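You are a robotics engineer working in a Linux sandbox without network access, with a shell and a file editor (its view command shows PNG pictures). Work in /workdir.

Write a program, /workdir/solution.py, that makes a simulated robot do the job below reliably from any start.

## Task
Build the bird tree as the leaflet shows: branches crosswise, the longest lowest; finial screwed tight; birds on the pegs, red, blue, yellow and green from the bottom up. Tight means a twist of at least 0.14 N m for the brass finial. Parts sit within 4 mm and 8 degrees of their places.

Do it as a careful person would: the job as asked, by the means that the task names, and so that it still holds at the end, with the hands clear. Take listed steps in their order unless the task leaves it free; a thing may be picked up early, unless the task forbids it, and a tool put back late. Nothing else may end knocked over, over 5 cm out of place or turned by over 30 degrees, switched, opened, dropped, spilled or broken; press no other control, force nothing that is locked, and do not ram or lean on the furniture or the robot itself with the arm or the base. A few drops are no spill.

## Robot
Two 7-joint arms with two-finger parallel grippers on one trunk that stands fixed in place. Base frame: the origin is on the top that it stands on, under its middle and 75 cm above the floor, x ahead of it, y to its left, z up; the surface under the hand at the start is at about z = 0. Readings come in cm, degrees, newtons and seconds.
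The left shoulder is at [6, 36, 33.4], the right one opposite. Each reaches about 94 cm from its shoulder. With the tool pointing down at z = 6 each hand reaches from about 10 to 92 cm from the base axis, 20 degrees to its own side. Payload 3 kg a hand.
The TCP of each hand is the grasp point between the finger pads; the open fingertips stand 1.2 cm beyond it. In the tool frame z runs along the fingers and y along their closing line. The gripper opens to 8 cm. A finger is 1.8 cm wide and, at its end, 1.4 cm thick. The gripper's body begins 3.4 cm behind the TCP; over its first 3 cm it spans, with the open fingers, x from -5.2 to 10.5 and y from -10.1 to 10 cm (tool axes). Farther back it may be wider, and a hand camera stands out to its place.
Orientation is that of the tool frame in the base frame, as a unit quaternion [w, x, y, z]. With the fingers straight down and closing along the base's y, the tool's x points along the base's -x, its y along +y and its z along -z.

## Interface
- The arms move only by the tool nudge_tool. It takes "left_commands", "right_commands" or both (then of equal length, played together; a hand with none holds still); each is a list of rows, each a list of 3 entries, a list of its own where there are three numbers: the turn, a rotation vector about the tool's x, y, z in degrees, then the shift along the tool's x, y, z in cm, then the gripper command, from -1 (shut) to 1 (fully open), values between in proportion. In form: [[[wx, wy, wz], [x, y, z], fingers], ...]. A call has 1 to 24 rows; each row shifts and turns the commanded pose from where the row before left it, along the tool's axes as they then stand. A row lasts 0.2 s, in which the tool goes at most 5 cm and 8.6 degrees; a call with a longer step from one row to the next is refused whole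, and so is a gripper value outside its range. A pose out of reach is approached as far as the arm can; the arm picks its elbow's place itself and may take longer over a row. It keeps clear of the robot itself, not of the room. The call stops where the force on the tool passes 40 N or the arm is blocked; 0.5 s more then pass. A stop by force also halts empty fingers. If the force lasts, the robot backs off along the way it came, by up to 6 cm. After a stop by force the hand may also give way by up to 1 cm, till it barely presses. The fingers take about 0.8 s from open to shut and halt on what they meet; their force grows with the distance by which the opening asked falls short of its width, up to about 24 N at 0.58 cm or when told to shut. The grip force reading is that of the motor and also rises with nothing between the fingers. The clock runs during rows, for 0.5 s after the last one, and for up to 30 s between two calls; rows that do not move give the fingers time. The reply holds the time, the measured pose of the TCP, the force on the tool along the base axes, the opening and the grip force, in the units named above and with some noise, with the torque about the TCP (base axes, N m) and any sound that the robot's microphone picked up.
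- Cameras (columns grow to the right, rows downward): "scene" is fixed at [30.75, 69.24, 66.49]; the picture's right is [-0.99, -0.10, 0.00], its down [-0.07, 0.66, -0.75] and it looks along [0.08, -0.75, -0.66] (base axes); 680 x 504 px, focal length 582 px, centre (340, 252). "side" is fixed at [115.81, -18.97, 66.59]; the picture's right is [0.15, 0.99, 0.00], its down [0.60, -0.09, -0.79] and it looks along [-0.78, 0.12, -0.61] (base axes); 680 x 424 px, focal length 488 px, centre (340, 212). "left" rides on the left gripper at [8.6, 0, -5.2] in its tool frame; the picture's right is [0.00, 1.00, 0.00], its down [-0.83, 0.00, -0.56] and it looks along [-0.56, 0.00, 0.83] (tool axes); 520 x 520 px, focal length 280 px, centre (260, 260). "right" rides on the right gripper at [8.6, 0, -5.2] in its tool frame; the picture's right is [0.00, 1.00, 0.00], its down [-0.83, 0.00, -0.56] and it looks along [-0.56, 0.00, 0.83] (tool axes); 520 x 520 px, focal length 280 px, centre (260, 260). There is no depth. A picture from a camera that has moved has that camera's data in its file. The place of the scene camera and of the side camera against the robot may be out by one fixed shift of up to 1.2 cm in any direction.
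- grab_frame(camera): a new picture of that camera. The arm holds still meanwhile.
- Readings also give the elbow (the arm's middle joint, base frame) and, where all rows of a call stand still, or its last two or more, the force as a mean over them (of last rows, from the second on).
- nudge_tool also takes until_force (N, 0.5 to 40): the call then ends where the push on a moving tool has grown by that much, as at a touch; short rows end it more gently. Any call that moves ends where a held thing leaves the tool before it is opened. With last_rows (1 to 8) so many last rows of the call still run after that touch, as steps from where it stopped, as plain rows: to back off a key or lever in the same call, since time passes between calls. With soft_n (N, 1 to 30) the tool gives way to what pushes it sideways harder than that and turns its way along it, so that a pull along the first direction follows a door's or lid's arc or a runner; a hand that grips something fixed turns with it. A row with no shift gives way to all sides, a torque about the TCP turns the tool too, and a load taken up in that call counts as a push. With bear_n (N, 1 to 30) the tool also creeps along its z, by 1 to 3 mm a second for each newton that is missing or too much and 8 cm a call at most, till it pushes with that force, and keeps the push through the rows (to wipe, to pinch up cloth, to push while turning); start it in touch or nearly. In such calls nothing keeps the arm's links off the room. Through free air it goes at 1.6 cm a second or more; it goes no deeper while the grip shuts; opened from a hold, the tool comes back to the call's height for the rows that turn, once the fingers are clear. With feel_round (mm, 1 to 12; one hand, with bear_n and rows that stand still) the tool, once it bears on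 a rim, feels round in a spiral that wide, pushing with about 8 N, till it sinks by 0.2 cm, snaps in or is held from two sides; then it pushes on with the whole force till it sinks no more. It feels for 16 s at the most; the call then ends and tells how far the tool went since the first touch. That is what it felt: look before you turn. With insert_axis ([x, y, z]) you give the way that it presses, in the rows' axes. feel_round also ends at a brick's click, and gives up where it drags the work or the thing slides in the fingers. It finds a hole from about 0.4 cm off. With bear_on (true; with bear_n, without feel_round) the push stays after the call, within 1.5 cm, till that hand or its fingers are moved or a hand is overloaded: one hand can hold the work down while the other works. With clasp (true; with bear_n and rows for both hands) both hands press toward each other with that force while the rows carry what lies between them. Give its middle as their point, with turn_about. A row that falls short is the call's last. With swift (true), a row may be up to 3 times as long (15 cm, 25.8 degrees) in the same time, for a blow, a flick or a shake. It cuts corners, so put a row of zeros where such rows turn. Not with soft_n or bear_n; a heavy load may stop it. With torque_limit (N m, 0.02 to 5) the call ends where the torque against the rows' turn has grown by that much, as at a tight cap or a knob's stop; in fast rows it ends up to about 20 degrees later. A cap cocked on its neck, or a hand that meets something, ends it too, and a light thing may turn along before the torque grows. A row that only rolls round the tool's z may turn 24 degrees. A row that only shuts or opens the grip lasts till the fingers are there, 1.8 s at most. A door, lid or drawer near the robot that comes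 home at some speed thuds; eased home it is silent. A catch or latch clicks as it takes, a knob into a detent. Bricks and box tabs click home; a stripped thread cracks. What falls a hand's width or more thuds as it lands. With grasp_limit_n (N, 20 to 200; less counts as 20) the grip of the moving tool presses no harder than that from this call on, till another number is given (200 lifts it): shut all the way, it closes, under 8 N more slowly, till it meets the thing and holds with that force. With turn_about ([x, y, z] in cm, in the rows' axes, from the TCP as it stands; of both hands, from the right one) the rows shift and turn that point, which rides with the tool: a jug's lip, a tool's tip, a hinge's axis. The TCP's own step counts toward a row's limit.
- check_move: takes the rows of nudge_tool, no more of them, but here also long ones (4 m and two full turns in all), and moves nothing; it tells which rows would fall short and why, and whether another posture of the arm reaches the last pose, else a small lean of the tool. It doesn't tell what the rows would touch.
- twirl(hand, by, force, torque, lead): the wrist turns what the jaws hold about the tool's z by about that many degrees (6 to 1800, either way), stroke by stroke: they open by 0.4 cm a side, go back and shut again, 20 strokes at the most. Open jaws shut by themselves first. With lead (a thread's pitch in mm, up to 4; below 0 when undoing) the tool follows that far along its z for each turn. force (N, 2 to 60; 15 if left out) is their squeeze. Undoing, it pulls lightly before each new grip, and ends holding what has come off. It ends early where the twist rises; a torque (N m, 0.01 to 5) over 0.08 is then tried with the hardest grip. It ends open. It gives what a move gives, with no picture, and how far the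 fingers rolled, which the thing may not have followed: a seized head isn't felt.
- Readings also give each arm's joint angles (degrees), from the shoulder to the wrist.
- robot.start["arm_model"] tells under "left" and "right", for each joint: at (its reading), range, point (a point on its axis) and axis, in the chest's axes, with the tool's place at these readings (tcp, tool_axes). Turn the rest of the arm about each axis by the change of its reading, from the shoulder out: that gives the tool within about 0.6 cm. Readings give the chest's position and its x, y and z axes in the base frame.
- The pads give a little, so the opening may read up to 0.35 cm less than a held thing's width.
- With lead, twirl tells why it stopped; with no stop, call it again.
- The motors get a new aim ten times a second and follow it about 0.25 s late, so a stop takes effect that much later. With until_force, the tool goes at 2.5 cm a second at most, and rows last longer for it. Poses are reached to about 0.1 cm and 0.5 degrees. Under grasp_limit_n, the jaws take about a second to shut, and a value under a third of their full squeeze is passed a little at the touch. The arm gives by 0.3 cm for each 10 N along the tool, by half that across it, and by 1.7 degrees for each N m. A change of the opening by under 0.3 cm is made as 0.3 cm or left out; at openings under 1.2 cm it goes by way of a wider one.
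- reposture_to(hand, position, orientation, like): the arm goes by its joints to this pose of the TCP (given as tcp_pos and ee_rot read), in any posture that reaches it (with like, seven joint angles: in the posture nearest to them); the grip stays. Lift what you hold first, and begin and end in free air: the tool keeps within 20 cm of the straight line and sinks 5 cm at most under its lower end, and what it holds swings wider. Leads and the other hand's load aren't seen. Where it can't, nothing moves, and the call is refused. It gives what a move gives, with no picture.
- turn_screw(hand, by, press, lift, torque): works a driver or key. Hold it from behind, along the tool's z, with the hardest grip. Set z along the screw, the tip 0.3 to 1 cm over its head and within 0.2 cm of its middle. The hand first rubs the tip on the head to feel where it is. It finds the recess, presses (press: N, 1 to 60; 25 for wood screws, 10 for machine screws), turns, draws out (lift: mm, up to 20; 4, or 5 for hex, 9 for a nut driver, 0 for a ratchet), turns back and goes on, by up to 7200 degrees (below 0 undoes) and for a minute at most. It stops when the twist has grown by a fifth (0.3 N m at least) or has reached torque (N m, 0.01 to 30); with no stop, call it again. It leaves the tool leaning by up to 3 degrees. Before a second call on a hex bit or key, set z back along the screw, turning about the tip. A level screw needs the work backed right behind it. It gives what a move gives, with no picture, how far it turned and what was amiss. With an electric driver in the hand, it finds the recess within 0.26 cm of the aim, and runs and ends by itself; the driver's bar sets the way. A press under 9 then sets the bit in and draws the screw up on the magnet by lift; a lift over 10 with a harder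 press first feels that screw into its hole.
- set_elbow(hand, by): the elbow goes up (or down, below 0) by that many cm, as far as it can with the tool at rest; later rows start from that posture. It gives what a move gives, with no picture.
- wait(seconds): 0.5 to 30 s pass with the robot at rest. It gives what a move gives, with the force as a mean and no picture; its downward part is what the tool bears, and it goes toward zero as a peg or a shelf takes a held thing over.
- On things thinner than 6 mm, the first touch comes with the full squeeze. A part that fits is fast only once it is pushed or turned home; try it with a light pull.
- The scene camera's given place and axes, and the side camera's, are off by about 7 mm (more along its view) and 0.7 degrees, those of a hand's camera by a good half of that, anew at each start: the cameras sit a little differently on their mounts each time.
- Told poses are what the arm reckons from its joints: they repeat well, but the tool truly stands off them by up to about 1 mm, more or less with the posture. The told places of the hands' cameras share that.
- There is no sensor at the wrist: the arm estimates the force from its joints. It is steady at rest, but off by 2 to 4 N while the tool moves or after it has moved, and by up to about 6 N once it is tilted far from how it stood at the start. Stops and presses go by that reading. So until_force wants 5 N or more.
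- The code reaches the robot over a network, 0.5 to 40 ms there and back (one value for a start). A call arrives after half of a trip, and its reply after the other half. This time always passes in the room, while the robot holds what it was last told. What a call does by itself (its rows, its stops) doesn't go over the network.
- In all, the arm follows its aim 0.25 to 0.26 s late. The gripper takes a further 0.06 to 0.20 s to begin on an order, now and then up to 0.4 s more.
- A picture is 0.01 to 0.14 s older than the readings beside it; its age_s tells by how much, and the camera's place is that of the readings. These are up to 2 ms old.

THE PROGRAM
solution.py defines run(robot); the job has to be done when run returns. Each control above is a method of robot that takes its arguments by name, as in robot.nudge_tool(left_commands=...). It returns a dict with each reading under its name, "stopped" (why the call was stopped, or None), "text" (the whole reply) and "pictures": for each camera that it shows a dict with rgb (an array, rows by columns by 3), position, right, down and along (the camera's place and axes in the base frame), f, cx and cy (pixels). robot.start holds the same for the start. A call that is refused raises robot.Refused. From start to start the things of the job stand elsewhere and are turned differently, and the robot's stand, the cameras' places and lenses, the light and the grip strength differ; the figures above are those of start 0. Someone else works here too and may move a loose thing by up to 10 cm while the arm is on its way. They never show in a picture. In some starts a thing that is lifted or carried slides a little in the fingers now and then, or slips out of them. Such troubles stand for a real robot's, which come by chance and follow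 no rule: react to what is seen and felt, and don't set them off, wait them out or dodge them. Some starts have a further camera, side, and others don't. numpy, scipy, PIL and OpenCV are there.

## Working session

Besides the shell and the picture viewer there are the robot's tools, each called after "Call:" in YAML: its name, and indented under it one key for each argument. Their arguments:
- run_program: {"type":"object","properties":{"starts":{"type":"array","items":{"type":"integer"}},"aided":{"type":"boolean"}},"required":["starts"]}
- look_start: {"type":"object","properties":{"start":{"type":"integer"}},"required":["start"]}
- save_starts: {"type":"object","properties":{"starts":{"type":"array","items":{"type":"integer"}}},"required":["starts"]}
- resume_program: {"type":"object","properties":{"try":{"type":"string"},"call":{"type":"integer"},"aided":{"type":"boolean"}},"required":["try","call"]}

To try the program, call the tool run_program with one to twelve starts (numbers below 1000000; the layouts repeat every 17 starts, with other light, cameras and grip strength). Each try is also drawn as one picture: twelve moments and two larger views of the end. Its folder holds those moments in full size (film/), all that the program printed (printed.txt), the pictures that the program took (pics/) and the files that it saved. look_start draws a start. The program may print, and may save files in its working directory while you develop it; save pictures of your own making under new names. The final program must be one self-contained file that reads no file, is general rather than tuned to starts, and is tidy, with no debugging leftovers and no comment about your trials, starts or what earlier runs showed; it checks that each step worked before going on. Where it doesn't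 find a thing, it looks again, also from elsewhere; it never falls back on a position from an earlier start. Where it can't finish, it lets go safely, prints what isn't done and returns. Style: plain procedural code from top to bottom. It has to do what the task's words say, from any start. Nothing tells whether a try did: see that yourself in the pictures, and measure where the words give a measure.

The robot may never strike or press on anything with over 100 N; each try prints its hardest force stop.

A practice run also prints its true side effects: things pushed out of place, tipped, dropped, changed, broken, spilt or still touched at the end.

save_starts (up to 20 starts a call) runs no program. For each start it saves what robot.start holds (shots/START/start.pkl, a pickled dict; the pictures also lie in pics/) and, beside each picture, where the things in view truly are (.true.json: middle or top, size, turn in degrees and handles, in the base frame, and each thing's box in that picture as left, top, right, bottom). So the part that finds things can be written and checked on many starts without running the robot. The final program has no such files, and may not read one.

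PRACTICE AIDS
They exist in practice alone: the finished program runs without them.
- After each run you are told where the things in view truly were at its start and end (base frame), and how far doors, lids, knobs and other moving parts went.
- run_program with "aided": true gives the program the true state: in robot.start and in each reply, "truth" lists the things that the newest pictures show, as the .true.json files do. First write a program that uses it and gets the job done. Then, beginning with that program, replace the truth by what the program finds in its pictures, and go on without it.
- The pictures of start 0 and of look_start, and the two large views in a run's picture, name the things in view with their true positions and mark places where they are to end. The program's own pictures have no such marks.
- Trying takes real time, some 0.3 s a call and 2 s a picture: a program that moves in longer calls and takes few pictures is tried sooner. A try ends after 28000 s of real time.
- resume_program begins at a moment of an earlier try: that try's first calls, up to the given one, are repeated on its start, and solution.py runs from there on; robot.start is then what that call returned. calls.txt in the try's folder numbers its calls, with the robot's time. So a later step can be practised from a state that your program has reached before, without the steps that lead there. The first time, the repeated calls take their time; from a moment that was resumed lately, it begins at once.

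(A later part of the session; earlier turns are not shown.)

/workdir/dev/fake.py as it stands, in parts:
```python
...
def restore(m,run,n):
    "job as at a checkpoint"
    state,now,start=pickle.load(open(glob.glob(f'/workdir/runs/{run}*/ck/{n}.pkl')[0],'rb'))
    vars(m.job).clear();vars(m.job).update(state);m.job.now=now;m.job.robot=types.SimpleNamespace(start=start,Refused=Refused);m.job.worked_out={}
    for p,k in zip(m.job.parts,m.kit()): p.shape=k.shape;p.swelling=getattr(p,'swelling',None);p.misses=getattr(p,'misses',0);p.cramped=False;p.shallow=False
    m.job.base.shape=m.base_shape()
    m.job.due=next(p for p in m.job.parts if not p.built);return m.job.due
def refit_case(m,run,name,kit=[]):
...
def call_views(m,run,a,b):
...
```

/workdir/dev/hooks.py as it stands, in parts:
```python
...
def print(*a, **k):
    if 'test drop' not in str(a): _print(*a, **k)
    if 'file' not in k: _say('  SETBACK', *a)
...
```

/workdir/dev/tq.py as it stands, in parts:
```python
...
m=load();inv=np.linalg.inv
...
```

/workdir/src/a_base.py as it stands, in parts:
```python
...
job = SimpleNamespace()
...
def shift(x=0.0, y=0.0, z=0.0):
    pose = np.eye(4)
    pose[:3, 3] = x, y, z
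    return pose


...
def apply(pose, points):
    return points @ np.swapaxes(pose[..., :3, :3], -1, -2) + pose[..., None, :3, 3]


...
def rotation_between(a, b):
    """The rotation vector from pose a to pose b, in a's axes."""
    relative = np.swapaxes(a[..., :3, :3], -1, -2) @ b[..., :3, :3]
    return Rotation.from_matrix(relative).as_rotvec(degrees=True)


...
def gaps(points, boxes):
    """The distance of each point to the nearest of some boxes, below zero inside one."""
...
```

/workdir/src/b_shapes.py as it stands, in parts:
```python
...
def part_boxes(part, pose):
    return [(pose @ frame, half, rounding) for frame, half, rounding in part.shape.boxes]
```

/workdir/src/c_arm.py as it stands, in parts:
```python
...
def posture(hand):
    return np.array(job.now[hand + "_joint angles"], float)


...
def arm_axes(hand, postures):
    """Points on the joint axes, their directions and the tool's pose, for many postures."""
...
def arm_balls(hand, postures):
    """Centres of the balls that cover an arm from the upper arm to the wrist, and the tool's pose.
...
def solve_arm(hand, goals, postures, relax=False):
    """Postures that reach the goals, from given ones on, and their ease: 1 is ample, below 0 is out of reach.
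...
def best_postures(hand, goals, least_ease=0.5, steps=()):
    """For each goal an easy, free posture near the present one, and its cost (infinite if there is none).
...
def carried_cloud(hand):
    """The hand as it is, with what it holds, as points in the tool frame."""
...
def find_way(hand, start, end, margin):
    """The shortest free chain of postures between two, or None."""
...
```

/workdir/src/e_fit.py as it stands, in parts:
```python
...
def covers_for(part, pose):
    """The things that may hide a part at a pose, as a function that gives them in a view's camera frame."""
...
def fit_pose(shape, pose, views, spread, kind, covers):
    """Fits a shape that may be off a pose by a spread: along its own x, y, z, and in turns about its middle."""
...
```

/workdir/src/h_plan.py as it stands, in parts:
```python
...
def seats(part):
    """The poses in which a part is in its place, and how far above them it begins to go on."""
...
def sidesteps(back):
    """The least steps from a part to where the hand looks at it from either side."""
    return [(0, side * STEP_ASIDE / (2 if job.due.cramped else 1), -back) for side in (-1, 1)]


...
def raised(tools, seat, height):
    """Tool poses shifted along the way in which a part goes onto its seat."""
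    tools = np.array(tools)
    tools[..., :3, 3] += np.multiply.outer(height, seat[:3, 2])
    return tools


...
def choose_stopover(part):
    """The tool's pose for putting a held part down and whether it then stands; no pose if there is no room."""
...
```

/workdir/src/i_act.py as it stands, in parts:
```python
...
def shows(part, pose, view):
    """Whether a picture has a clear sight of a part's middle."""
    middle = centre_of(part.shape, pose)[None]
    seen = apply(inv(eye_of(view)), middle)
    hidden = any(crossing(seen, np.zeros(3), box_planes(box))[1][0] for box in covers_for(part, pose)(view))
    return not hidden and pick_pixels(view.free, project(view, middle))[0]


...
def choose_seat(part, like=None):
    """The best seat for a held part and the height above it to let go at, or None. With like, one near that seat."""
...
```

View /workdir/runs/044_start124/film.png

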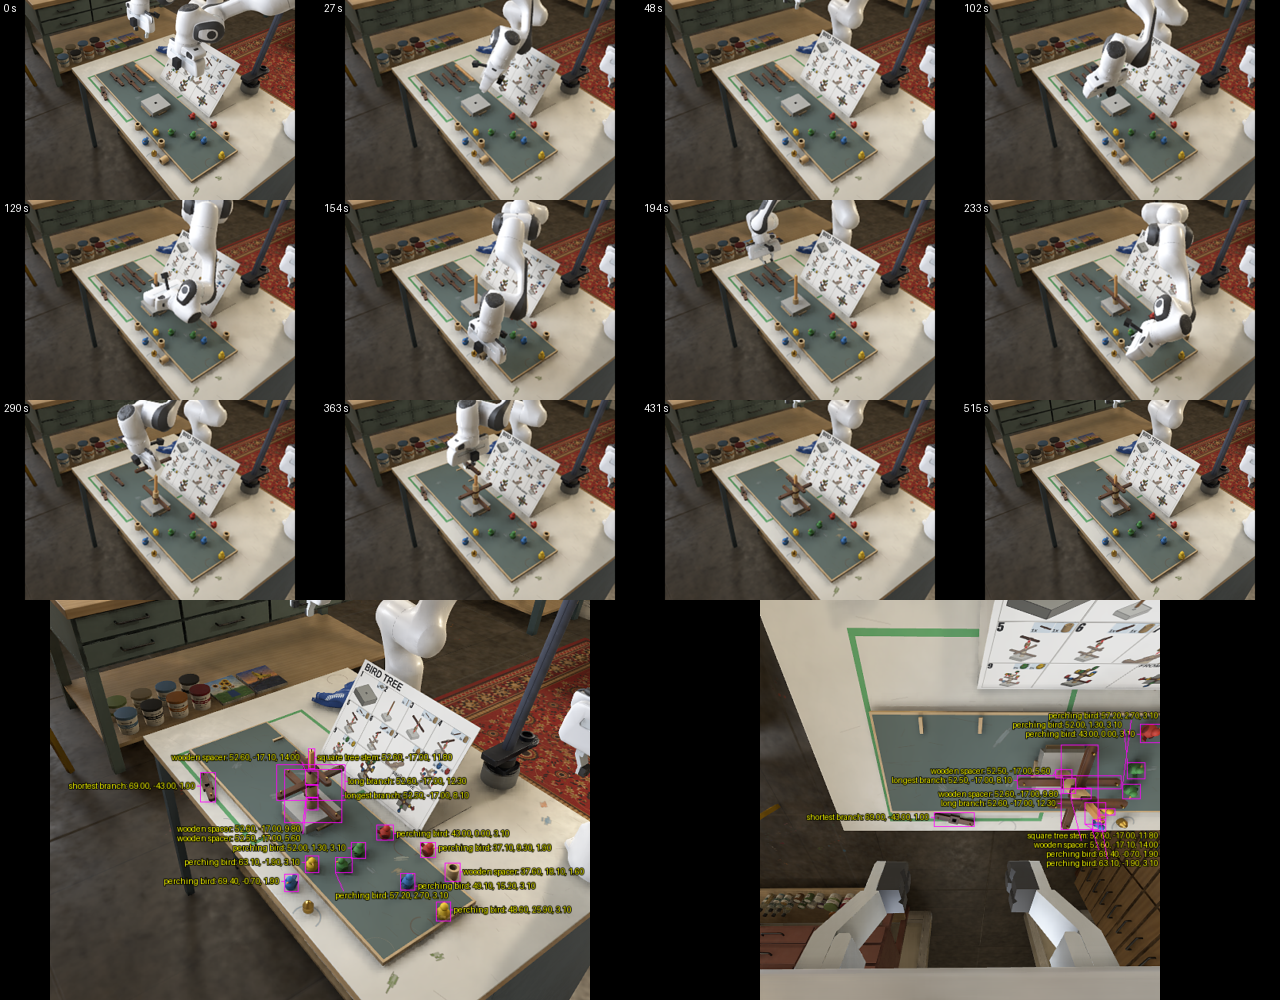

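```bash
cd /workdir; ls runs/044_start124/fits | tail -n 5; ls runs/044_start124/pics | tail -n 70 | head -n 30; ls dev/*.py; cat dev/ov.py; cd dev; python ov.py 044_start124 250 330
```

```text
0240_hand.pkl
0248_mate.pkl
0248_seat.pkl
0253_refit.pkl
0264_refit.pkl
282_right.json
282_right.png
285_right.json
285_right.png
287_right.json
287_right.png
292_left.json
292_left.png
294_left.json
294_left.png
297_right.json
297_right.png
299_right.json
299_right.png
303_left.json
303_left.png
305_left.json
305_left.png
307_left.json
307_left.png
309_left.json
309_left.png
312_right.json
312_right.png
314_right.json
314_right.png
317_right.json
317_right.png
320_right.json
320_right.png
dev/cal0.py
dev/d1.py
dev/d10.py
dev/d11.py
dev/d12.py
dev/d13.py
dev/d14.py
dev/d15.py
dev/d16.py
dev/d17.py
dev/d18.py
dev/d19.py
dev/d2.py
dev/d20.py
dev/d21.py
dev/d22.py
dev/d23.py
dev/d24.py
dev/d3.py
dev/d4.py
dev/d5.py
dev/d6.py
dev/d7.py
dev/d8.py
dev/d9.py
dev/e1.py
dev/e2.py
dev/e3.py
dev/e4.py
dev/e5.py
dev/e6.py
dev/ed.py
dev/fake.py
dev/hooks.py
dev/kin.py
dev/leaf.py
dev/m1.py
dev/m2.py
dev/m3.py
dev/m4.py
dev/mc.py
dev/mont.py
dev/orth2.py
dev/ortho.py
dev/ov.py
dev/p1.py
dev/reg.py
dev/shapefit.py
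dev/sm.py
dev/solution_020.py
dev/solution_023.py
dev/t.py
dev/t1.py
dev/t2.py
dev/t3.py
dev/t4.py
dev/t_b0.py
dev/t_b1.py
dev/t_b2.py
dev/t_bulge.py
dev/t_j1.py
dev/t_lean.py
dev/t_meet.py
dev/t_post.py
dev/t_post2.py
dev/t_ref.py
dev/t_s104.py
dev/tp.py
dev/tq.py
dev/tr.py
dev/x1.py
dev/x_drop.py
dev/x_feel.py
dev/x_flip.py
dev/x_lean.py
dev/x_lean2.py
dev/x_lost.py
dev/x_one.py
dev/x_trap.py
dev/x_txt.py
dev/xlib.py
import sys,glob,numpy as np,cv2
# ov.py run from to [pattern]
run,a,b=sys.argv[1],int(sys.argv[2]),int(sys.argv[3]);pat=sys.argv[4] if len(sys.argv)>4 else ''
T=[]
for f in sorted(glob.glob(f'/workdir/runs/{run}*/ov/*{pat}*.jpg')):
    n=f.split('/')[-1][:-4]
    if a<=int(n[:4])<=b:
        im=cv2.imread(f)
        for k in range(im.shape[1]//260):
            t=im[:,260*k:260*k+260].copy();cv2.putText(t,n,(3,14),0,.45,(0,255,0),1);T.append(t)
T=T[:30];c=6
while len(T)%c: T.append(T[0]*0)
cv2.imwrite('/workdir/dev/o.png',np.vstack([np.hstack(T[i:i+c]) for i in range(0,len(T),c)]))
```

View /workdir/dev/o.png

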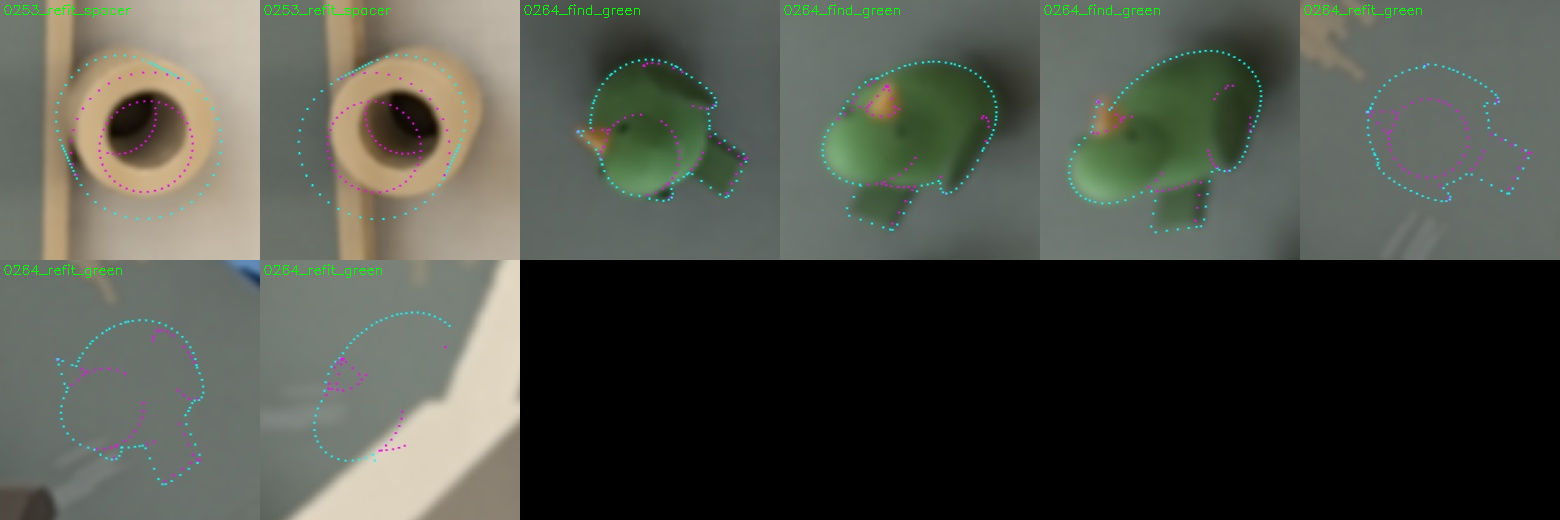

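```bash
cd /workdir; sed -n 400,412p runs/044_start123/calls.txt | cut -c1-400; grep -h -B8 "left the tool" runs/0{35,40,44}_start*/log.txt | grep -E "grasp|left the tool|put_down|mount|seat" | grep -v SETBACK | cut -c1-130 | tail -n 60; cd dev; python ov.py 044_start123 396 410
```

```text
400 590.9 s grab_frame
401 593.1 s nudge_tool
402 596.2 s nudge_tool
403 597.3 s nudge_tool
404 598.5 s nudge_tool
405 598.5 s grab_frame
406 602.2 s reposture_to
407 604.8 s reposture_to
408 605.9 s nudge_tool
409 607.5 s reposture_to
410 607.5 s grab_frame
411 608.9 s reposture_to
412 608.9 s grab_frame
[139 207s]   seated True q0.66 d[-0.   -0.04  0.05] r[0.21 0.15 0.  ] 
[139 207s]   grasp right w1.8 g1.0 (-5.5 -32.7 2.9 h90 t-30 r1) [1s]
[144 215s]   grasp right w1.8 g1.0 (-5.5 -32.7 2.9 h90 t-30 r-0) [1s]
[148 221s]    ! nudge_tool stopped in row 4 (right hand): the held thing left the tool; the commanded pose is now the measured one
[277 414s]   grasp right w2.8 g0.3 (5.0 -32.0 2.9 h90 t-20 r1) [1s]
[282 422s]   grasp right w2.8 g0.3 (5.0 -32.0 2.9 h90 t-20 r-0) [0s]
[287 430s]   mount
[287 430s]   seat (0.0 -0.0 17.2 h-89 t-19 r0) drop 3.0
[288 430s]    ! reposture_to stopped (right hand): the held thing left the tool; the commanded pose is now the measured one 
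[178 282s]   grasp right w1.8 g1.0 (-0.2 -27.2 2.9 h90 t-30 r-1) [2s]
[183 290s]   grasp right w1.8 g1.0 (-0.2 -27.2 2.9 h90 t-30 r-1) [1s]
[188 297s]   mount
[188 297s]   seat (2.6 0.1 13.0 h-179 t-31 r-3) drop 2.0
[190 299s]    ! reposture_to stopped (right hand): the held thing left the tool; the commanded pose is now the measured one 
[195 316s]   grasp right w2.8 g0.3 (-0.2 -24.5 2.9 h90 t-10 r-0) [2s]
[200 321s]   grasp right w2.8 g0.3 (-0.2 -24.4 2.9 h90 t-10 r0) [1s]
[205 328s]   mount
[205 328s]   seat (-0.0 0.0 13.2 h-179 t-10 r-1) drop 7.0
[206 328s]    ! reposture_to stopped (right hand): the held thing left the tool; the commanded pose is now the measured one 
[228 365s]   grasp left w3.0 g0.1 (12.5 35.9 2.9 h90 t-15 r-0) [16s]
[234 379s]   grasp left w3.0 g0.1 (12.5 35.9 2.9 h90 t-15 r0) [1s]
[239 387s]   mount
[239 387s]   seat (-0.1 -0.0 14.0 h62 t-15 r0) drop 6.0
[240 387s]    ! reposture_to stopped (left hand): the held thing left the tool; the commanded pose is now the measured one 
[393 770s]   seated True q0.75 d[0.03 0.11 0.13] r[-0.34 -0.52  0.98] 
[393 770s]   grasp right w3.5 g3.3 (14.9 30.5 2.2 h1 t-38 r-7) [1s]
[398 778s]   grasp right w3.5 g3.3 (14.9 30.5 2.2 h1 t-38 r-7) [1s]
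[402 785s]    ! nudge_tool stopped in row 4 (right hand): the held thing left the tool; the commanded pose is now the measured one
[458 875s]   put_down done None 
[458 875s]   grasp right w2.8 g0.3 (-9.1 18.3 3.0 h-75 t-38 r0) [6s]
[464 888s]   grasp right w2.8 g0.3 (-9.2 18.3 3.0 h-75 t-38 r0) [5s]
[469 896s]   mount
[469 896s]   seat (9.0 -0.2 14.5 h166 t-35 r2) drop 0.0
[470 896s]    ! reposture_to stopped (right hand): the held thing left the tool; the commanded pose is now the measured one 
[180 292s]   seated True q0.74 d[ 0.03 -0.05  0.  ] r[ 0.2  -0.19 -0.  ] 
[180 292s]   grasp right w1.8 g1.1 (-0.2 -27.7 2.9 h90 t-30 r-0) [4s]
[185 302s]   grasp right w1.8 g1.1 (-0.2 -27.7 2.9 h90 t-30 r-0) [1s]
[189 308s]    ! nudge_tool stopped in row 3 (right hand): the held thing left the tool; the commanded pose is now the measured one
[59 68s]   grasp right w1.2 g1.4 (-10.6 -26.8 3.3 h90 t21 r-14) [5s]
[64 107s]   grasp right w1.2 g1.2 (-10.7 -26.9 3.2 h90 t10 r-9) [3s]
[70 115s]   mount
[70 115s]   seat (-0.0 0.6 11.9 h-90 t-80 r-0) drop 0.0
[71 115s]    ! reposture_to stopped (right hand): the held thing left the tool; the commanded pose is now the measured one 
[395 582s]   grasp right w2.4 g5.5 (15.0 15.5 2.2 h-1 t20 r0) [3s]
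[400 591s]   grasp right w2.4 g5.5 (14.9 15.6 2.2 h-1 t20 r0) [1s]
[405 598s]   mount
[405 598s]   seat None
[405 598s]   put_down
[407 602s]    ! reposture_to stopped (right hand): the held thing left the tool; the commanded pose is now the measured one 
```

View /workdir/runs/044_start123/film.png

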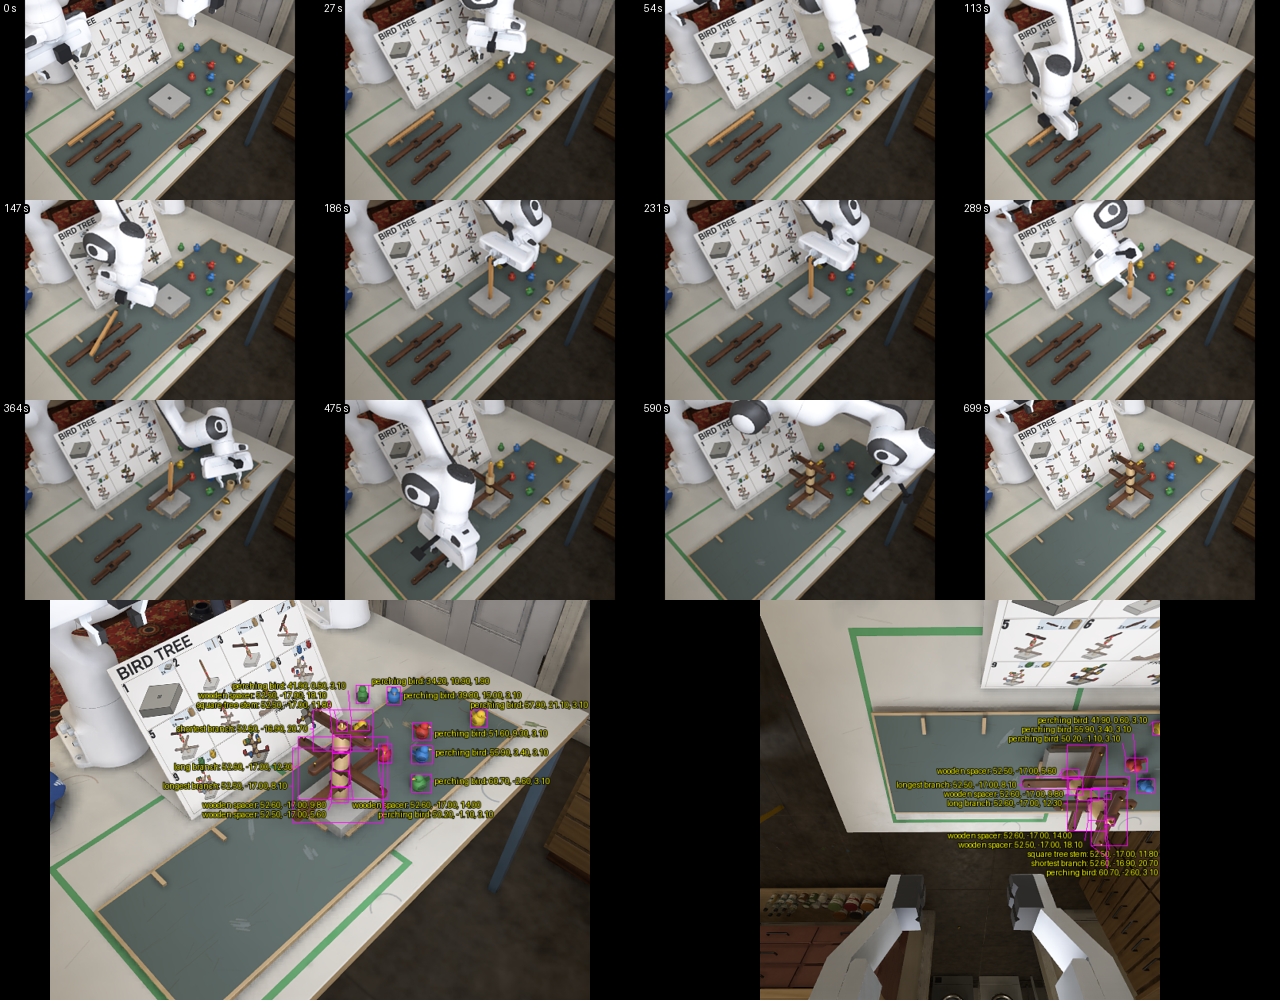

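```bash
cd /workdir/dev; cat fake.py; cat t_s104.py | head -30; sed -n 262,303p ../src/h_plan.py; ls ../runs/044_start123/ck | sort -n | tail -n 3
```

```text
import pickle,sys,importlib.util,subprocess,numpy as np
class Refused(Exception): pass
class Fake:
    Refused=Refused
    def __init__(s,i): s.start=pickle.load(open(f'/workdir/shots/{i}/start.pkl','rb'))
def load(*names):
    import glob,types
    fs=sorted(glob.glob('/workdir/src/*.py')) if not names else [glob.glob(f'/workdir/src/{n}*.py')[0] for n in names]
    m=types.ModuleType('sol')
    for f in fs: exec(compile(open(f).read(),f,'exec'),m.__dict__)
    return m
import glob,types
def data(i,m):
    "loads survey data of start i into module m's job; returns dict of view lists"
    f=sorted(glob.glob(f'/workdir/runs/*_start{i}/data.pkl'))[-1]
    D=pickle.load(open(f,'rb'));r=Fake(i%17);m.wake_up(r);m.job.site=D.pop('site')
    for k in D: D[k]=[types.SimpleNamespace(**{**v,'rgb':v['rgb'].astype(np.float32),'kinds':{}}) for v in D[k]]
    for vs in D.values():
        for v in vs:
            if v.camera in m.HANDS:
                t=v.told@np.linalg.inv(m.CAMERA_MOUNT);t[:3,3]=v.tool[:3,3];v.tool=t;v.told=t@m.CAMERA_MOUNT;v.opening=8.0
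    return D
import cv2
from PIL import Image
def logviews(m,run):
    out=[]
    for tag,cam,r in pickle.load(open(f'/workdir/runs/{run}/log.pkl','rb')):
        p=r['pictures'][cam];R=np.stack([p['right'],p['down'],p['along']],1)@m.CAMERA_MOUNT[:3,:3].T
        m.job.now[cam+'_tcp_pos']=p['position']-R@m.CAMERA_MOUNT[:3,3]-{'left':np.array([.08,-.055,0]),'right':np.array([-.07,-.06,.03])}.get(cam,0)
        v=m.as_view(cam,r['pictures'][cam]);v.tag=tag;out.append(v)
    return out
def overlay(m,shape,seen,v,size=300,half=None,covers=(),centre=None):
    c=m.apply(seen,(shape.corners.mean(0) if centre is None else np.array(centre))[None])[0]
    if half is None: half=np.linalg.norm(shape.corners-shape.corners.mean(0),axis=1).max()*1.25
    x=m.project(v,c[None],np.eye(4))[0];w=half/max(c[2],1)*v.focal;k=size/2/w
    A=np.array([[k,0,size/2-k*x[0]],[0,k,size/2-k*x[1]]])
    im=cv2.warpAffine(v.rgb,A,(size,size),flags=cv2.INTER_CUBIC);im=(255*(np.clip(im,0,255)/255)**.75).astype(np.uint8)
    p,n,wt,o=m.visible_edges(shape,v,seen,covers)
    for q,oo in zip(m.project(v,p,np.linalg.inv(seen))@A[:,:2].T+A[:,2],o):
        cv2.circle(im,tuple(int(a) for a in np.rint(q*8)),5,(0,255,255) if oo else (255,0,255),-1,cv2.LINE_AA,3)
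    return im
def show(ims,cols,f='/workdir/dev/o.png'):
    ims=list(ims)
    while len(ims)%cols: ims.append(ims[0]*0)
    Image.fromarray(np.vstack([np.hstack(ims[i:i+cols]) for i in range(0,len(ims),cols)])).save(f)
import json
def truth(i):
    T={}
    for f in glob.glob(f'/workdir/shots/{i%17}/pics/*.true.json'):
        for t in json.load(open(f))['things']: T[(t['name'],tuple(t['centre']))]=t
    return list(T.values())
STARTS=[1,13,0,4,7,10,11,12]
def surveyed(i,m):
    "sets m.job up as after get_bearings; returns the views"
    fs=sorted(glob.glob(f'/workdir/runs/*_start{i}/data2.pkl'))
    if fs:
        D=pickle.load(open(fs[-1],'rb'));m.wake_up(Fake(i%17))
        for k in ('site','lens','cast','leaflet'): setattr(m.job,k,D[k])
        return [types.SimpleNamespace(**{**v,'rgb':v['rgb'].astype(np.float32),'kinds':{}}) for v in D['views']]
    D=data(i,m)
    for h in m.HANDS: m.calibrate(h,D['base_'+h]);m.calibrate(h,[v for v in D['base_'+h]+D['table']+D['over'] if v.camera==h]);m.balance_colours(h,D['base_'+h])
    m.locate_leaflet(D['table']+D['over'][1:3])
    return D['table']+D['base_left']+D['base_right']
def restore(m,run,n):
    "job as at a checkpoint"
    state,now,start=pickle.load(open(glob.glob(f'/workdir/runs/{run}*/ck/{n}.pkl')[0],'rb'))
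    vars(m.job).clear();vars(m.job).update(state);m.job.now=now;m.job.robot=types.SimpleNamespace(start=start,Refused=Refused);m.job.worked_out={}
    for p,k in zip(m.job.parts,m.kit()): p.shape=k.shape;p.swelling=getattr(p,'swelling',None);p.misses=getattr(p,'misses',0);p.cramped=False;p.shallow=False
    m.job.base.shape=m.base_shape()
    m.job.due=next(p for p in m.job.parts if not p.built);return m.job.due
def refit_case(m,run,name,kit=[]):
    "job as at a kept fit; gives the part, the views and the record"
    D=pickle.load(open(glob.glob(f'/workdir/runs/{run}*/fits/{name}*.pkl')[0],'rb'));J=m.job
    for k in ('site','lens','cast','leaflet','now'): setattr(J,k,D[k])
    if not kit: kit+=m.kit()
    J.parts=[types.SimpleNamespace(shape=k.shape,**p) for k,p in zip(kit,D['parts'])]
    J.base=types.SimpleNamespace(kind=None,shape=m.base_shape(),pose=D['base'],seat=J.site)
    V=[types.SimpleNamespace(**{**v,'rgb':(v['rgb'] if v['rgb'].ndim==3 else cv2.imdecode(v['rgb'],1)).astype(np.float32),'kinds':{}}) for v in D['views']]
    return J.parts[D['index']],V,D
def call_views(m,run,a,b):
    "the hand pictures of calls a..b of a run as views (job must be restored)"
    d=glob.glob(f'/workdir/runs/{run}*')[0]
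    calls=[int(l.split()[0]) for l in open(d+'/calls.txt') if 'grab_frame' in l]
    pics=sorted([f for f in glob.glob(d+'/pics/*.png') if not f.split('/')[-1].startswith('000')],key=lambda f:int(f.split('/')[-1].split('_')[0]))
    out=[]
    for c,f in zip(calls,pics):
        cam=f.split('_')[-1][:-4]
        if a<=c<=b and cam in m.HANDS:
            p=json.load(open(f[:-4]+'.json'));p['rgb']=np.array(Image.open(f).convert('RGB'))
            R=np.stack([p['right'],p['down'],p['along']],1)@m.CAMERA_MOUNT[:3,:3].T
            m.job.now[cam+'_tcp_pos']=p['position']-R@m.CAMERA_MOUNT[:3,3]-{'left':np.array([.08,-.055,0]),'right':np.array([-.07,-.06,.03])}[cam]*0
            v=m.as_view(cam,p);v.call=c;out.append(v)
    return out
from tq import *
p=restore(m,'039_start104',307);J=m.job
q,V,D=refit_case(m,'039_start104','0343_refit')
for a in J.parts: a.cramped=False
br=[a for a in J.parts if a.name=='15 cm branch'][0]
print(br.pose, br.hand)
if br.pose is None:
    vs=call_views(m,'039_start104',333,343);m.find_parts(vs,0.55,(0,1.2))
print((inv(J.site)@br.pose).round(2))
J.due=br;J.worked_out={};J.failed=[]
for h in m.HANDS: J.now[h+'_joint angles']=J.rest[h]
t=time.time();n=m.next_to_take(br);print(n.name,br.cramped,time.time()-t)
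h,g=m.choose_grasp(n,m.HANDS);print(h,None if g is None else (g.width,g.cost,(inv(J.site)@n.pose@g.taken).round(2),g.held.round(2)),time.time()-t)
        for hand in HANDS:
            cost = mount_costs(hand, part, grasps.held, grasps.width)[0].min(1, initial=np.inf)
            if lean_of(attitude) > 10:
                some = np.argsort(grasps.cost + 8 * grasps.held[:, 2, 2])[:30]
                righting = putting_costs(hand, part, grasps.held[some], grasps.width[some], spot, True)[0]
                cost[some] = np.minimum(cost[some], righting)
            best = np.argsort(cost + grasps.cost)[:min(25, np.isfinite(cost).sum())]
            job.worked_out[key].append((hand, grasps[best], (cost + grasps.cost)[best]))
    return job.worked_out[key]


def onward_costs(part, spot, attitude):
    """For each resting pose on a spot, what it costs to get the part from there onto its seat."""
    key, poses = (part.name, *attitude[:3, :3].round(1).ravel(), *spot.round()), resting_poses(part, spot, attitude)
    if key not in job.worked_out:
        least = np.full(len(poses), DEAD_END if part is job.due else 0.0)
        for hand, grasps, cost in useful_grasps(part, spot, attitude) if part is job.due else []:
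            tools = (poses[:, None] @ grasps.taken).reshape(-1, 4, 4)
            taking = ground_costs(hand, part, tools, np.tile(grasps.width, len(poses))).reshape(len(poses), len(grasps))
            least = np.minimum(least, (cost + taking).min(1, initial=np.inf))
        body = clustered(np.vstack([skin(box, 1) for box in part.shape.boxes]))
        job.worked_out[key] = np.where(least_gap(poses, body, obstacles("left", part)[2:]) > 1.5, least, np.inf)
    return job.worked_out[key]


def putting_costs(hand, part, held, widths, spot, upright):
    """For each way to hold a part: the least cost to leave it on a spot and go on from there, and the tool's pose."""
    best, chosen = np.full(len(held), np.inf), np.array(held)
    for attitude, tilt, height in ways_to_rest(part, upright):
        poses = resting_poses(part, spot, attitude)
        costs = onward_costs(part, spot, attitude) + abs(tilt) / 6 + 2 * height
        some = np.flatnonzero(best > 2 + costs.min())
        if len(some):
            tools = poses[:, None] @ np.array([spin(tilt * tool[:3, 1]) @ tool for tool in held[some]])
            tools[..., 2, 3] += spot[2] + height - apply(tools[0] @ inv(held[some]), part.shape.corners)[..., 2].min(1)
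            cost = ground_costs(hand, part, tools.reshape(-1, 4, 4), np.tile(widths[some], len(poses)))
            cost = cost.reshape(len(poses), -1) + costs[:, None]
            better = cost.min(0) < best[some]
            best[some[better]] = cost.min(0)[better]
            chosen[some[better]] = tools[cost.argmin(0), np.arange(len(some))][better]
    return best, chosen

377.pkl
395.pkl
405.pkl
```

```bash
cd /workdir/dev; cat tq.py | head -20; cat > t_way.py <<'EOF'
from tq import *
import glob,re
def way_of(run,n):
    p=restore(m,run,n);J=m.job;h=p.hand
    seat,drop=m.choose_seat(p)
    if seat is None:
        tool,up=m.choose_stopover(p);steps=[(0,0,-4)]
    else:
        poses,entry=m.seats(p);tool=m.raised(seat@inv(p.in_hand),poses[0],entry+m.HOVER);steps=m.sidesteps(m.AIM_BACK)
    end,cost=m.best_postures(h,tool[None],0,steps);goal=tool@m.shift(*steps[0]);end=m.solve_arm(h,goal[None],end)[0][0]
    way=m.find_way(h,m.posture(h),end,1.8)
    if way is None: way=m.find_way(h,m.posture(h),end,0.9)
    out=[];a=m.posture(h)
    for b in way:
        out.append((inv(J.site)@m.arm_axes(h,np.linspace(a,b,7))[2])[:,:3,3]);a=b
    return p,out
if __name__=='__main__':
    p,out=way_of(sys.argv[1],int(sys.argv[2]))
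    for o in out: print(o.round(0).tolist())
EOF
OMP_NUM_THREADS=1 python t_way.py 044_start123 405; grep -c "NO PLAN" tpA.txt tpB.txt; grep -h set-downs tpA.txt tpB.txt
```

```text
import sys,time,os,pickle;sys.path.insert(0,'/workdir/dev')
from fake import *
np.set_printoptions(precision=2,suppress=True,linewidth=170)
m=load();inv=np.linalg.inv
def setup(i,upto):
    m.wake_up(Fake(i%17));J=m.job;J.site,J.leaflet,poses=pickle.load(open(f'/workdir/dev/survey{i}.pkl','rb'));J.parts=m.kit();J.ground+=m.furniture(J.site)
    J.base=m.SimpleNamespace(pose=J.site);J.worked_out={}
    for h in m.HANDS: J.now[h+'_joint angles']=J.rest[h]
    for p,P in zip(J.parts,poses): p.pose=P
    for p in J.parts[:upto]: p.pose=m.seats(p)[0][0];p.built=True
    return J.parts[upto]
if __name__=='__main__':
  for i,k in [(1,0),(1,9),(1,14),(13,12),(13,15),(13,17)]:
    p=setup(i,k);g=m.grasps_of(p);print(i,p.name,len(g),(inv(m.job.site)@p.pose)[:3,3],p.pose[:3,3])
    for h in m.HANDS:
        T=p.pose@g.taken;d=T[:,2,2]<-.45
        r0=m.room_for(h,p,T[d],g.width[d],[(0,0,0)]);r=m.room_for(h,p,T[d],g.width[d],m.way_out(7))
        c=m.ground_costs(h,p,T,g.width);mc=m.mount_costs(h,p,g.held,g.width)[0].min(1)
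        print('  ',h,d.sum(),(r0>0).sum(),(r>0).sum(),np.isfinite(c).sum(),'mount',np.isfinite(mc).sum(),'both',np.isfinite(mc+c).sum())
    print('  spots',[m.apply(inv(m.job.site),s[None])[0,:2] for s in m.free_spots(p)])
[[16.0, 16.0, 5.0], [17.0, 12.0, 8.0], [17.0, 9.0, 11.0], [17.0, 6.0, 14.0], [17.0, 2.0, 17.0], [17.0, -1.0, 20.0], [17.0, -4.0, 23.0]]
[[17.0, -4.0, 23.0], [16.0, -7.0, 20.0], [16.0, -10.0, 17.0], [16.0, -13.0, 14.0], [15.0, -16.0, 11.0], [14.0, -18.0, 8.0], [12.0, -21.0, 6.0]]
tpA.txt:0
tpB.txt:0
0 set-downs 2 time 73
1 set-downs 2 time 75
2 set-downs 5 time 363
3 set-downs 1 time 165
4 set-downs 1 time 164
5 set-downs 1 time 182
6 set-downs 2 time 249
7 set-downs 4 time 151
8 set-downs 3 time 85
9 set-downs 3 time 87
10 set-downs 2 time 79
11 set-downs 2 time 259
12 set-downs 1 time 214
13 set-downs 3 time 196
14 set-downs 3 time 273
15 set-downs 1 time 211
16 set-downs 2 time 104
```

```bash
cd /workdir/dev; cat > t_tw.py <<'EOF'
from tq import *
import glob
restore(m,'044_start133',471)
for f in sorted(glob.glob('/workdir/runs/044_start133/fits/*.pkl')):
    n=f.split('/')[-1][:-4]
    if 471<=int(n[:4])<=636 and ('seat' in n or 'mate' in n or 'hand' in n):
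        p,V,D=refit_case(m,'044_start133',n)
        b=[a for a in m.job.parts if a.name=='first yellow bird'][0]
        V=[v for v in V if m.shows(b,b.seat,v)]
        if V:
            P,q=m.fit_pose(b.shape,b.seat,V,(0.2,0.2,0.3,3,3,6),b.kind,m.covers_for(b,b.seat))
            if q>0.4: print(n,p.name,len(V),round(q,2),m.rotation_between(b.seat,P),(P-b.seat)[:3,3])
EOF
OMP_NUM_THREADS=1 python t_tw.py; awk '/=== first green/,/=== look over/' ../runs/044_start133/log.txt | grep -E "===|seat \(|feel|SETBACK|!" | cut -c1-150
```

```text
0471_mate first yellow bird 2 0.72 [-3.57  0.02 -1.48] [ 0.23  0.02 -0.34]
0471_seat first yellow bird 2 0.72 [-3.57  0.02 -1.48] [ 0.23  0.02 -0.34]
0501_mate second yellow bird 1 0.74 [-0.34  0.74 -1.55] [ 0.15 -0.06  0.05]
0501_seat second yellow bird 1 0.74 [-0.34  0.74 -1.55] [ 0.15 -0.06  0.05]
0553_hand first green bird 2 0.71 [ 0.45 -0.1  -1.31] [ 0.19 -0.01 -0.  ]
0553_mate first green bird 2 0.71 [ 0.45 -0.1  -1.31] [ 0.19 -0.01 -0.  ]
0558_hand first green bird 1 0.74 [ 0.02 -0.07 -1.85] [ 0.17 -0.04  0.03]
0565_mate first green bird 2 0.74 [-0.84 -0.72 -0.9 ] [ 0.19 -0.02 -0.1 ]
0565_seat first green bird 2 0.74 [-0.84 -0.72 -0.9 ] [ 0.19 -0.02 -0.1 ]
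0598_hand second green bird 2 0.7 [0.42 1.3  6.72] [ 0.15 -0.03 -0.04]
0598_mate second green bird 2 0.7 [0.42 1.3  6.72] [ 0.15 -0.03 -0.04]
0603_hand second green bird 1 0.71 [-0.33 -0.02  5.94] [ 0.16 -0.06  0.04]
0610_mate second green bird 2 0.63 [ 1.62 -0.82  7.05] [ 0.2   0.02 -0.06]
0610_seat second green bird 2 0.63 [ 1.62 -0.82  7.05] [ 0.2   0.02 -0.06]
0614_mate first red bird 2 0.65 [-0.33 -0.08  7.72] [0.16 0.01 0.02]
0614_seat first red bird 2 0.65 [-0.33 -0.08  7.72] [0.16 0.01 0.02]
0620_mate second red bird 1 0.7 [-0.51  0.52  6.7 ] [ 0.1  -0.06  0.03]
0620_seat second red bird 1 0.7 [-0.51  0.52  6.7 ] [ 0.1  -0.06  0.03]
0625_mate first blue bird 2 0.67 [-0.03 -0.86  7.37] [ 0.15 -0.03  0.03]
0625_seat first blue bird 2 0.67 [-0.03 -0.86  7.37] [ 0.15 -0.03  0.03]
0630_mate second blue bird 2 0.68 [-1.26 -0.51  6.56] [ 0.17 -0.1   0.02]
0630_seat second blue bird 2 0.68 [-1.26 -0.51  6.56] [ 0.17 -0.1   0.02]
0636_mate first yellow bird 2 0.65 [0.82 0.19 6.98] [ 0.15 -0.02  0.01]
0636_seat first yellow bird 2 0.65 [0.82 0.19 6.98] [ 0.15 -0.02  0.01]
[501 916s] === first green bird [16.84  2.95  1.46] lean 93 real 2243
[509 951s]   feel (18.7 3.3 1.9 h-86 t-25 r4) short 0.00 off [-0.    0.03  0.  ] F [1.1, 1.7, 2.4] w5.46
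[516 959s]   feel (-3.9 22.3 3.7 h-27 t1 r5) short 0.00 off [0.   0.02 0.02] F [-0.2, 1.0, 0.3] w3.67
[527 981s]   feel (-3.9 22.0 3.1 h64 t26 r1) short 0.00 off [0.04 0.02 0.05] F [-0.3, 2.4, 2.3] w4.54
[534 992s]   feel (-3.7 22.0 3.1 h-166 t-49 r0) short 0.00 off [0.06 0.01 0.11] F [-0.3, 1.8, 1.8] w2.51
[545 1016s]   feel (-3.9 22.0 3.0 h-8 t-15 r0) short 0.00 off [0.01 0.04 0.03] F [1.3, 0.3, 1.1] w4.57
[548 1018s]   seat (5.0 0.1 22.6 h173 t-15 r0) drop 0.0
[553 1025s]   seat (5.0 -0.1 22.5 h173 t-15 r-0) drop 0.0
[557 1031s]   feel (5.0 -0.1 22.6 h173 t-15 r-0) short 0.00 off [-0.02  0.02 -0.06] F [0.3, 0.6, -0.1] w2.56
[565 1040s] === second green bird [-17.69  24.11   1.42] lean 93 real 2462
[573 1073s]   feel (-18.6 24.3 2.5 h-171 t-12 r-16) short 0.00 off [0.05 0.01 0.07] F [-0.7, 2.5, 2.0] w4.51
[580 1083s]   feel (-3.7 21.3 4.3 h131 t-12 r12) short 0.00 off [-0.04  0.05 -0.01] F [-0.5, -0.1, 1.8] w2.5
[590 1100s]   feel (-3.9 21.9 3.1 h130 t27 r-0) short 0.00 off [-0.02 -0.   -0.01] F [1.4, 1.2, 0.9] w4.5
[593 1102s]   seat (-5.3 0.2 22.8 h-15 t-60 r2) drop 0.0
[598 1110s]   seat (-5.2 0.2 22.8 h-14 t-58 r2) drop 0.0
[602 1116s]   feel (-5.2 0.2 22.9 h-14 t-58 r2) short 0.00 off [-0.04  0.01 -0.02] F [1.1, 0.8, -0.5] w2.51
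[610 1126s] === look over
```

```bash
cd /workdir/dev; awk '/=== second green/,/=== look over/' ../runs/044_start133/log.txt | cut -c1-150; sed -n 563,600p ../runs/044_start133/calls.txt | tr '\n' ';'; ls ../runs/044_start133/film; cat > t_tw2.py <<'EOF'
from tq import *
import glob
restore(m,'044_start133',565);J=m.job
b=[a for a in m.job.parts if a.name=='first yellow bird'][0]
for v in call_views(m,'044_start133',560,600):
    print(v.call,v.camera,(inv(J.site)@v.tool)[:3,3],m.shows(b,b.seat,v),end=' ')
    P,q=m.fit_pose(b.shape,b.seat,[v],(0.2,0.2,0.3,3,3,6),b.kind,m.covers_for(b,b.seat));print(round(q,2),m.rotation_between(b.seat,P))
EOF
OMP_NUM_THREADS=1 python t_tw2.py
```

```text
[565 1040s] === second green bird [-17.69  24.11   1.42] lean 93 real 2462
[565 1040s]   grasp left w2.8 g5.6 (-18.6 24.2 2.5 h-170 t-12 r-15) [23s]
[571 1062s]   refit second green bird q0.76/0.76 moved [-0.03  0.03  0.  ] rot 2 
[571 1062s]   grasp left w2.8 g5.6 (-18.6 24.3 2.5 h-171 t-12 r-16) [14s]
[573 1073s]   feel (-18.6 24.3 2.5 h-171 t-12 r-16) short 0.00 off [0.05 0.01 0.07] F [-0.7, 2.5, 2.0] w4.51
[576 1076s]   in hand q0.72 w2.51 d[ 0.01 -0.    0.03] r[-0.   -0.25  0.93] 
[576 1076s]   mount
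[576 1076s]   seat None
[576 1076s]   put_down
[580 1083s]   feel (-3.7 21.3 4.3 h131 t-12 r12) short 0.00 off [-0.04  0.05 -0.01] F [-0.5, -0.1, 1.8] w2.5
[582 1086s]   put_down done None 
[582 1086s]   grasp left w2.8 g0.2 (-3.8 21.8 3.4 h130 t26 r-4) [4s]
[588 1095s]   refit second green bird q0.69/0.69 moved [ 0.05 -0.04 -0.6 ] rot 4 
[588 1095s]   grasp left w2.8 g0.3 (-3.9 21.9 3.1 h130 t27 r-0) [1s]
[590 1100s]   feel (-3.9 21.9 3.1 h130 t27 r-0) short 0.00 off [-0.02 -0.   -0.01] F [1.4, 1.2, 0.9] w4.5
[593 1102s]   in hand q0.63 w2.51 d[ 0.02 -0.01  0.02] r[0.2  2.2  0.54] 
[593 1102s]   mount
[593 1102s]   seat (-5.3 0.2 22.8 h-15 t-60 r2) drop 0.0
[598 1110s]   in hand q0.60 w2.51 d[0.02 0.   0.  ] r[-0.55  0.37  0.27] 
[598 1110s]   mate q0.62 d[ 0.02 -0.01 -0.09] r[-0.13 -1.63 -0.08] 
[598 1110s]   seat (-5.2 0.2 22.8 h-14 t-58 r2) drop 0.0
[602 1116s]   feel (-5.2 0.2 22.9 h-14 t-58 r2) short 0.00 off [-0.04  0.01 -0.02] F [1.1, 0.8, -0.5] w2.51
[603 1116s]   in hand q0.57 w2.51 d[ 0.01  0.   -0.01] r[ 0.12 -0.18 -0.3 ] 
[603 1116s]   sag 0.04
[610 1126s]   mate q0.47 d[-0.03  0.02 -0.08] r[0.35 6.85 0.45] 
[610 1126s]   seated True q0.59 d[ 0.07 -0.02  0.06] r[ 0.16 -0.08 -0.24] 
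[610 1126s] === look over
563 1037.2 s grab_frame;564 1040.2 s reposture_to;565 1040.2 s grab_frame;566 1055.4 s nudge_tool;567 1058.2 s reposture_to;568 1060.5 s reposture_to;569 1060.6 s grab_frame;570 1061.7 s nudge_tool;571 1061.7 s grab_frame;572 1069.6 s nudge_tool;573 1072.7 s nudge_tool;574 1074.3 s nudge_tool;575 1075.5 s nudge_tool;576 1075.5 s grab_frame;577 1078.2 s reposture_to;578 1079.8 s reposture_to;579 1081.0 s nudge_tool;580 1082.9 s nudge_tool;581 1084.1 s nudge_tool;582 1086.2 s nudge_tool;583 1089.8 s nudge_tool;584 1091.6 s reposture_to;585 1092.9 s reposture_to;586 1092.9 s grab_frame;587 1094.8 s nudge_tool;588 1094.8 s grab_frame;589 1096.9 s nudge_tool;590 1100.0 s nudge_tool;591 1101.1 s nudge_tool;592 1102.3 s nudge_tool;593 1102.3 s grab_frame;594 1107.3 s reposture_to;595 1108.5 s reposture_to;596 1108.6 s grab_frame;597 1109.8 s nudge_tool;598 1109.9 s grab_frame;599 1111.7 s nudge_tool;600 1113.0 s nudge_tool;00_0s.png
01_43s.png
02_67s.png
03_135s.png
04_195s.png
05_271s.png
06_336s.png
07_468s.png
08_725s.png
09_947s.png
10_1055s.png
11_1189s.png
563 right [10.45 -9.3  30.7 ] True 0.82 [-0.2   0.08 -0.88]
565 right [ 4.99 11.05 30.6 ] True 0.71 [-1.54 -1.63 -0.65]
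569 left [-16.97  23.27   9.91] False 0.0 [0. 0. 0.]
571 left [-18.03  29.27   8.32] False 0.0 [0. 0. 0.]
576 left [-18.67  24.34   5.53] False 0.0 [0. 0. 0.]
586 left [-7.96 22.5  10.  ] False 0.0 [-0.13 -0.01  0.04]
588 left [-3.02 26.42  9.55] False 0.0 [0. 0. 0.]
593 left [-3.98 21.88  6.12] False 0.0 [0. 0. 0.]
596 left [-7.68  4.19 26.95] True 0.69 [0.52 1.99 6.58]
598 left [-9.3  -1.85 27.2 ] True 0.71 [0.26 0.81 6.58]
```

```bash
cd /workdir/dev; cat > t_tw3.py <<'EOF'
from t_way import *
def report(h,a,way):
    J=m.job;b_=[a for a in J.parts if a.name=='first yellow bird'][0];boxes=m.part_boxes(b_,b_.pose);cloud=m.carried_cloud(h)
    for b in way:
        Q=np.linspace(a,b,25);c,T=m.arm_balls(h,Q)
        pts=m.apply(T,cloud[0].reshape(-1,3));g=m.gaps(pts,boxes);k=np.unravel_index(g.argmin(),g.shape)
        ga=m.gaps(c,boxes)-m.ARM_RADII
        print(h,a.round(0),b.round(0),'hand gap',g.min().round(2),'at step',k[0],cloud[0].reshape(-1,3)[k[1]],'arm',ga.min().round(1),np.unravel_index(ga.argmin(),ga.shape))
        print('    ',(inv(J.site)@T[::4])[:,:3,3].round(0).tolist());a=b
p=restore(m,'044_start133',565);J=m.job;J.moving='right'
report('right',m.posture('right'),m.find_way('right',m.posture('right'),J.rest['right'],1.8))
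p=restore(m,'044_start133',593);h=p.hand
seat,drop=m.choose_seat(p);poses,entry=m.seats(p);tool=m.raised(seat@inv(p.in_hand),poses[0],entry+m.HOVER)
for more in (1,1.5,2.1):
    steps=m.sidesteps(m.AIM_BACK);steps[0]=np.array(steps[0])*(1,more,1)
    end,cost=m.best_postures(h,tool[None],0,steps);goal=tool@m.shift(*steps[0]);end=m.solve_arm(h,goal[None],end)[0][0]
    report(h,m.posture(h),m.find_way(h,m.posture(h),end,1.8))
EOF
OMP_NUM_THREADS=1 python t_tw3.py
```

```text
right [ 40.  28.   2.  86. -33.  99. -43.] [-10. -43.  -0. 141.  -0.  82. -10.] hand gap 9.85 at step 0 [-0.9   3.68  1.2 ] arm 25.0 (np.int64(0), np.int64(9))
     [[5.0, 11.0, 31.0], [5.0, 3.0, 35.0], [3.0, -5.0, 39.0], [-0.0, -12.0, 42.0], [-5.0, -18.0, 43.0], [-10.0, -22.0, 44.0], [-15.0, -25.0, 44.0]]
left [ 16.  29.  16. 144.  -7. -18. -14.] [ 54.  -8.   9. 132. -81.  39. -71.] hand gap 2.65 at step 8 [-2.  10.2 -3.4] arm 14.9 (np.int64(5), np.int64(9))
     [[-4.0, 22.0, 6.0], [-7.0, 16.0, 10.0], [-9.0, 12.0, 14.0], [-12.0, 10.0, 18.0], [-13.0, 8.0, 24.0], [-14.0, 6.0, 30.0], [-15.0, 5.0, 39.0]]
left [ 54.  -8.   9. 132. -81.  39. -71.] [  52.   11.    5.  124. -101.   36.  -52.] hand gap 7.77 at step 24 [-0.79 -1.74  2.19] arm 23.0 (np.int64(24), np.int64(9))
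     [[-15.0, 5.0, 39.0], [-13.0, 4.0, 37.0], [-12.0, 4.0, 35.0], [-11.0, 3.0, 33.0], [-10.0, 3.0, 31.0], [-9.0, 3.0, 29.0], [-8.0, 3.0, 27.0]]
left [ 16.  29.  16. 144.  -7. -18. -14.] [ 54.  -9.   8. 133. -81.  38. -70.] hand gap 2.88 at step 8 [-2.  10.2 -3.4] arm 15.0 (np.int64(5), np.int64(9))
     [[-4.0, 22.0, 6.0], [-7.0, 16.0, 10.0], [-9.0, 12.0, 14.0], [-11.0, 10.0, 18.0], [-13.0, 8.0, 24.0], [-14.0, 6.0, 30.0], [-14.0, 5.0, 39.0]]
left [ 54.  -9.   8. 133. -81.  38. -70.] [  51.   10.    5.  125. -102.   36.  -51.] hand gap 7.5 at step 24 [-0.79 -1.74  2.19] arm 22.8 (np.int64(24), np.int64(9))
     [[-14.0, 5.0, 39.0], [-13.0, 5.0, 37.0], [-12.0, 4.0, 35.0], [-11.0, 4.0, 33.0], [-10.0, 4.0, 31.0], [-9.0, 3.0, 29.0], [-8.0, 3.0, 27.0]]
left [ 16.  29.  16. 144.  -7. -18. -14.] [ 53. -10.   8. 134. -82.  37. -70.] hand gap 3.16 at step 8 [-2.  10.2 -3.4] arm 15.2 (np.int64(5), np.int64(9))
     [[-4.0, 22.0, 6.0], [-7.0, 16.0, 10.0], [-9.0, 13.0, 14.0], [-11.0, 10.0, 19.0], [-13.0, 9.0, 24.0], [-13.0, 7.0, 31.0], [-14.0, 6.0, 39.0]]
left [ 53. -10.   8. 134. -82.  37. -70.] [  51.    9.    5.  126. -103.   35.  -51.] hand gap 7.26 at step 24 [-0.79 -1.74  2.19] arm 22.7 (np.int64(24), np.int64(9))
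     [[-14.0, 6.0, 39.0], [-13.0, 6.0, 37.0], [-12.0, 5.0, 35.0], [-11.0, 5.0, 33.0], [-10.0, 4.0, 31.0], [-9.0, 4.0, 29.0], [-8.0, 4.0, 27.0]]
```

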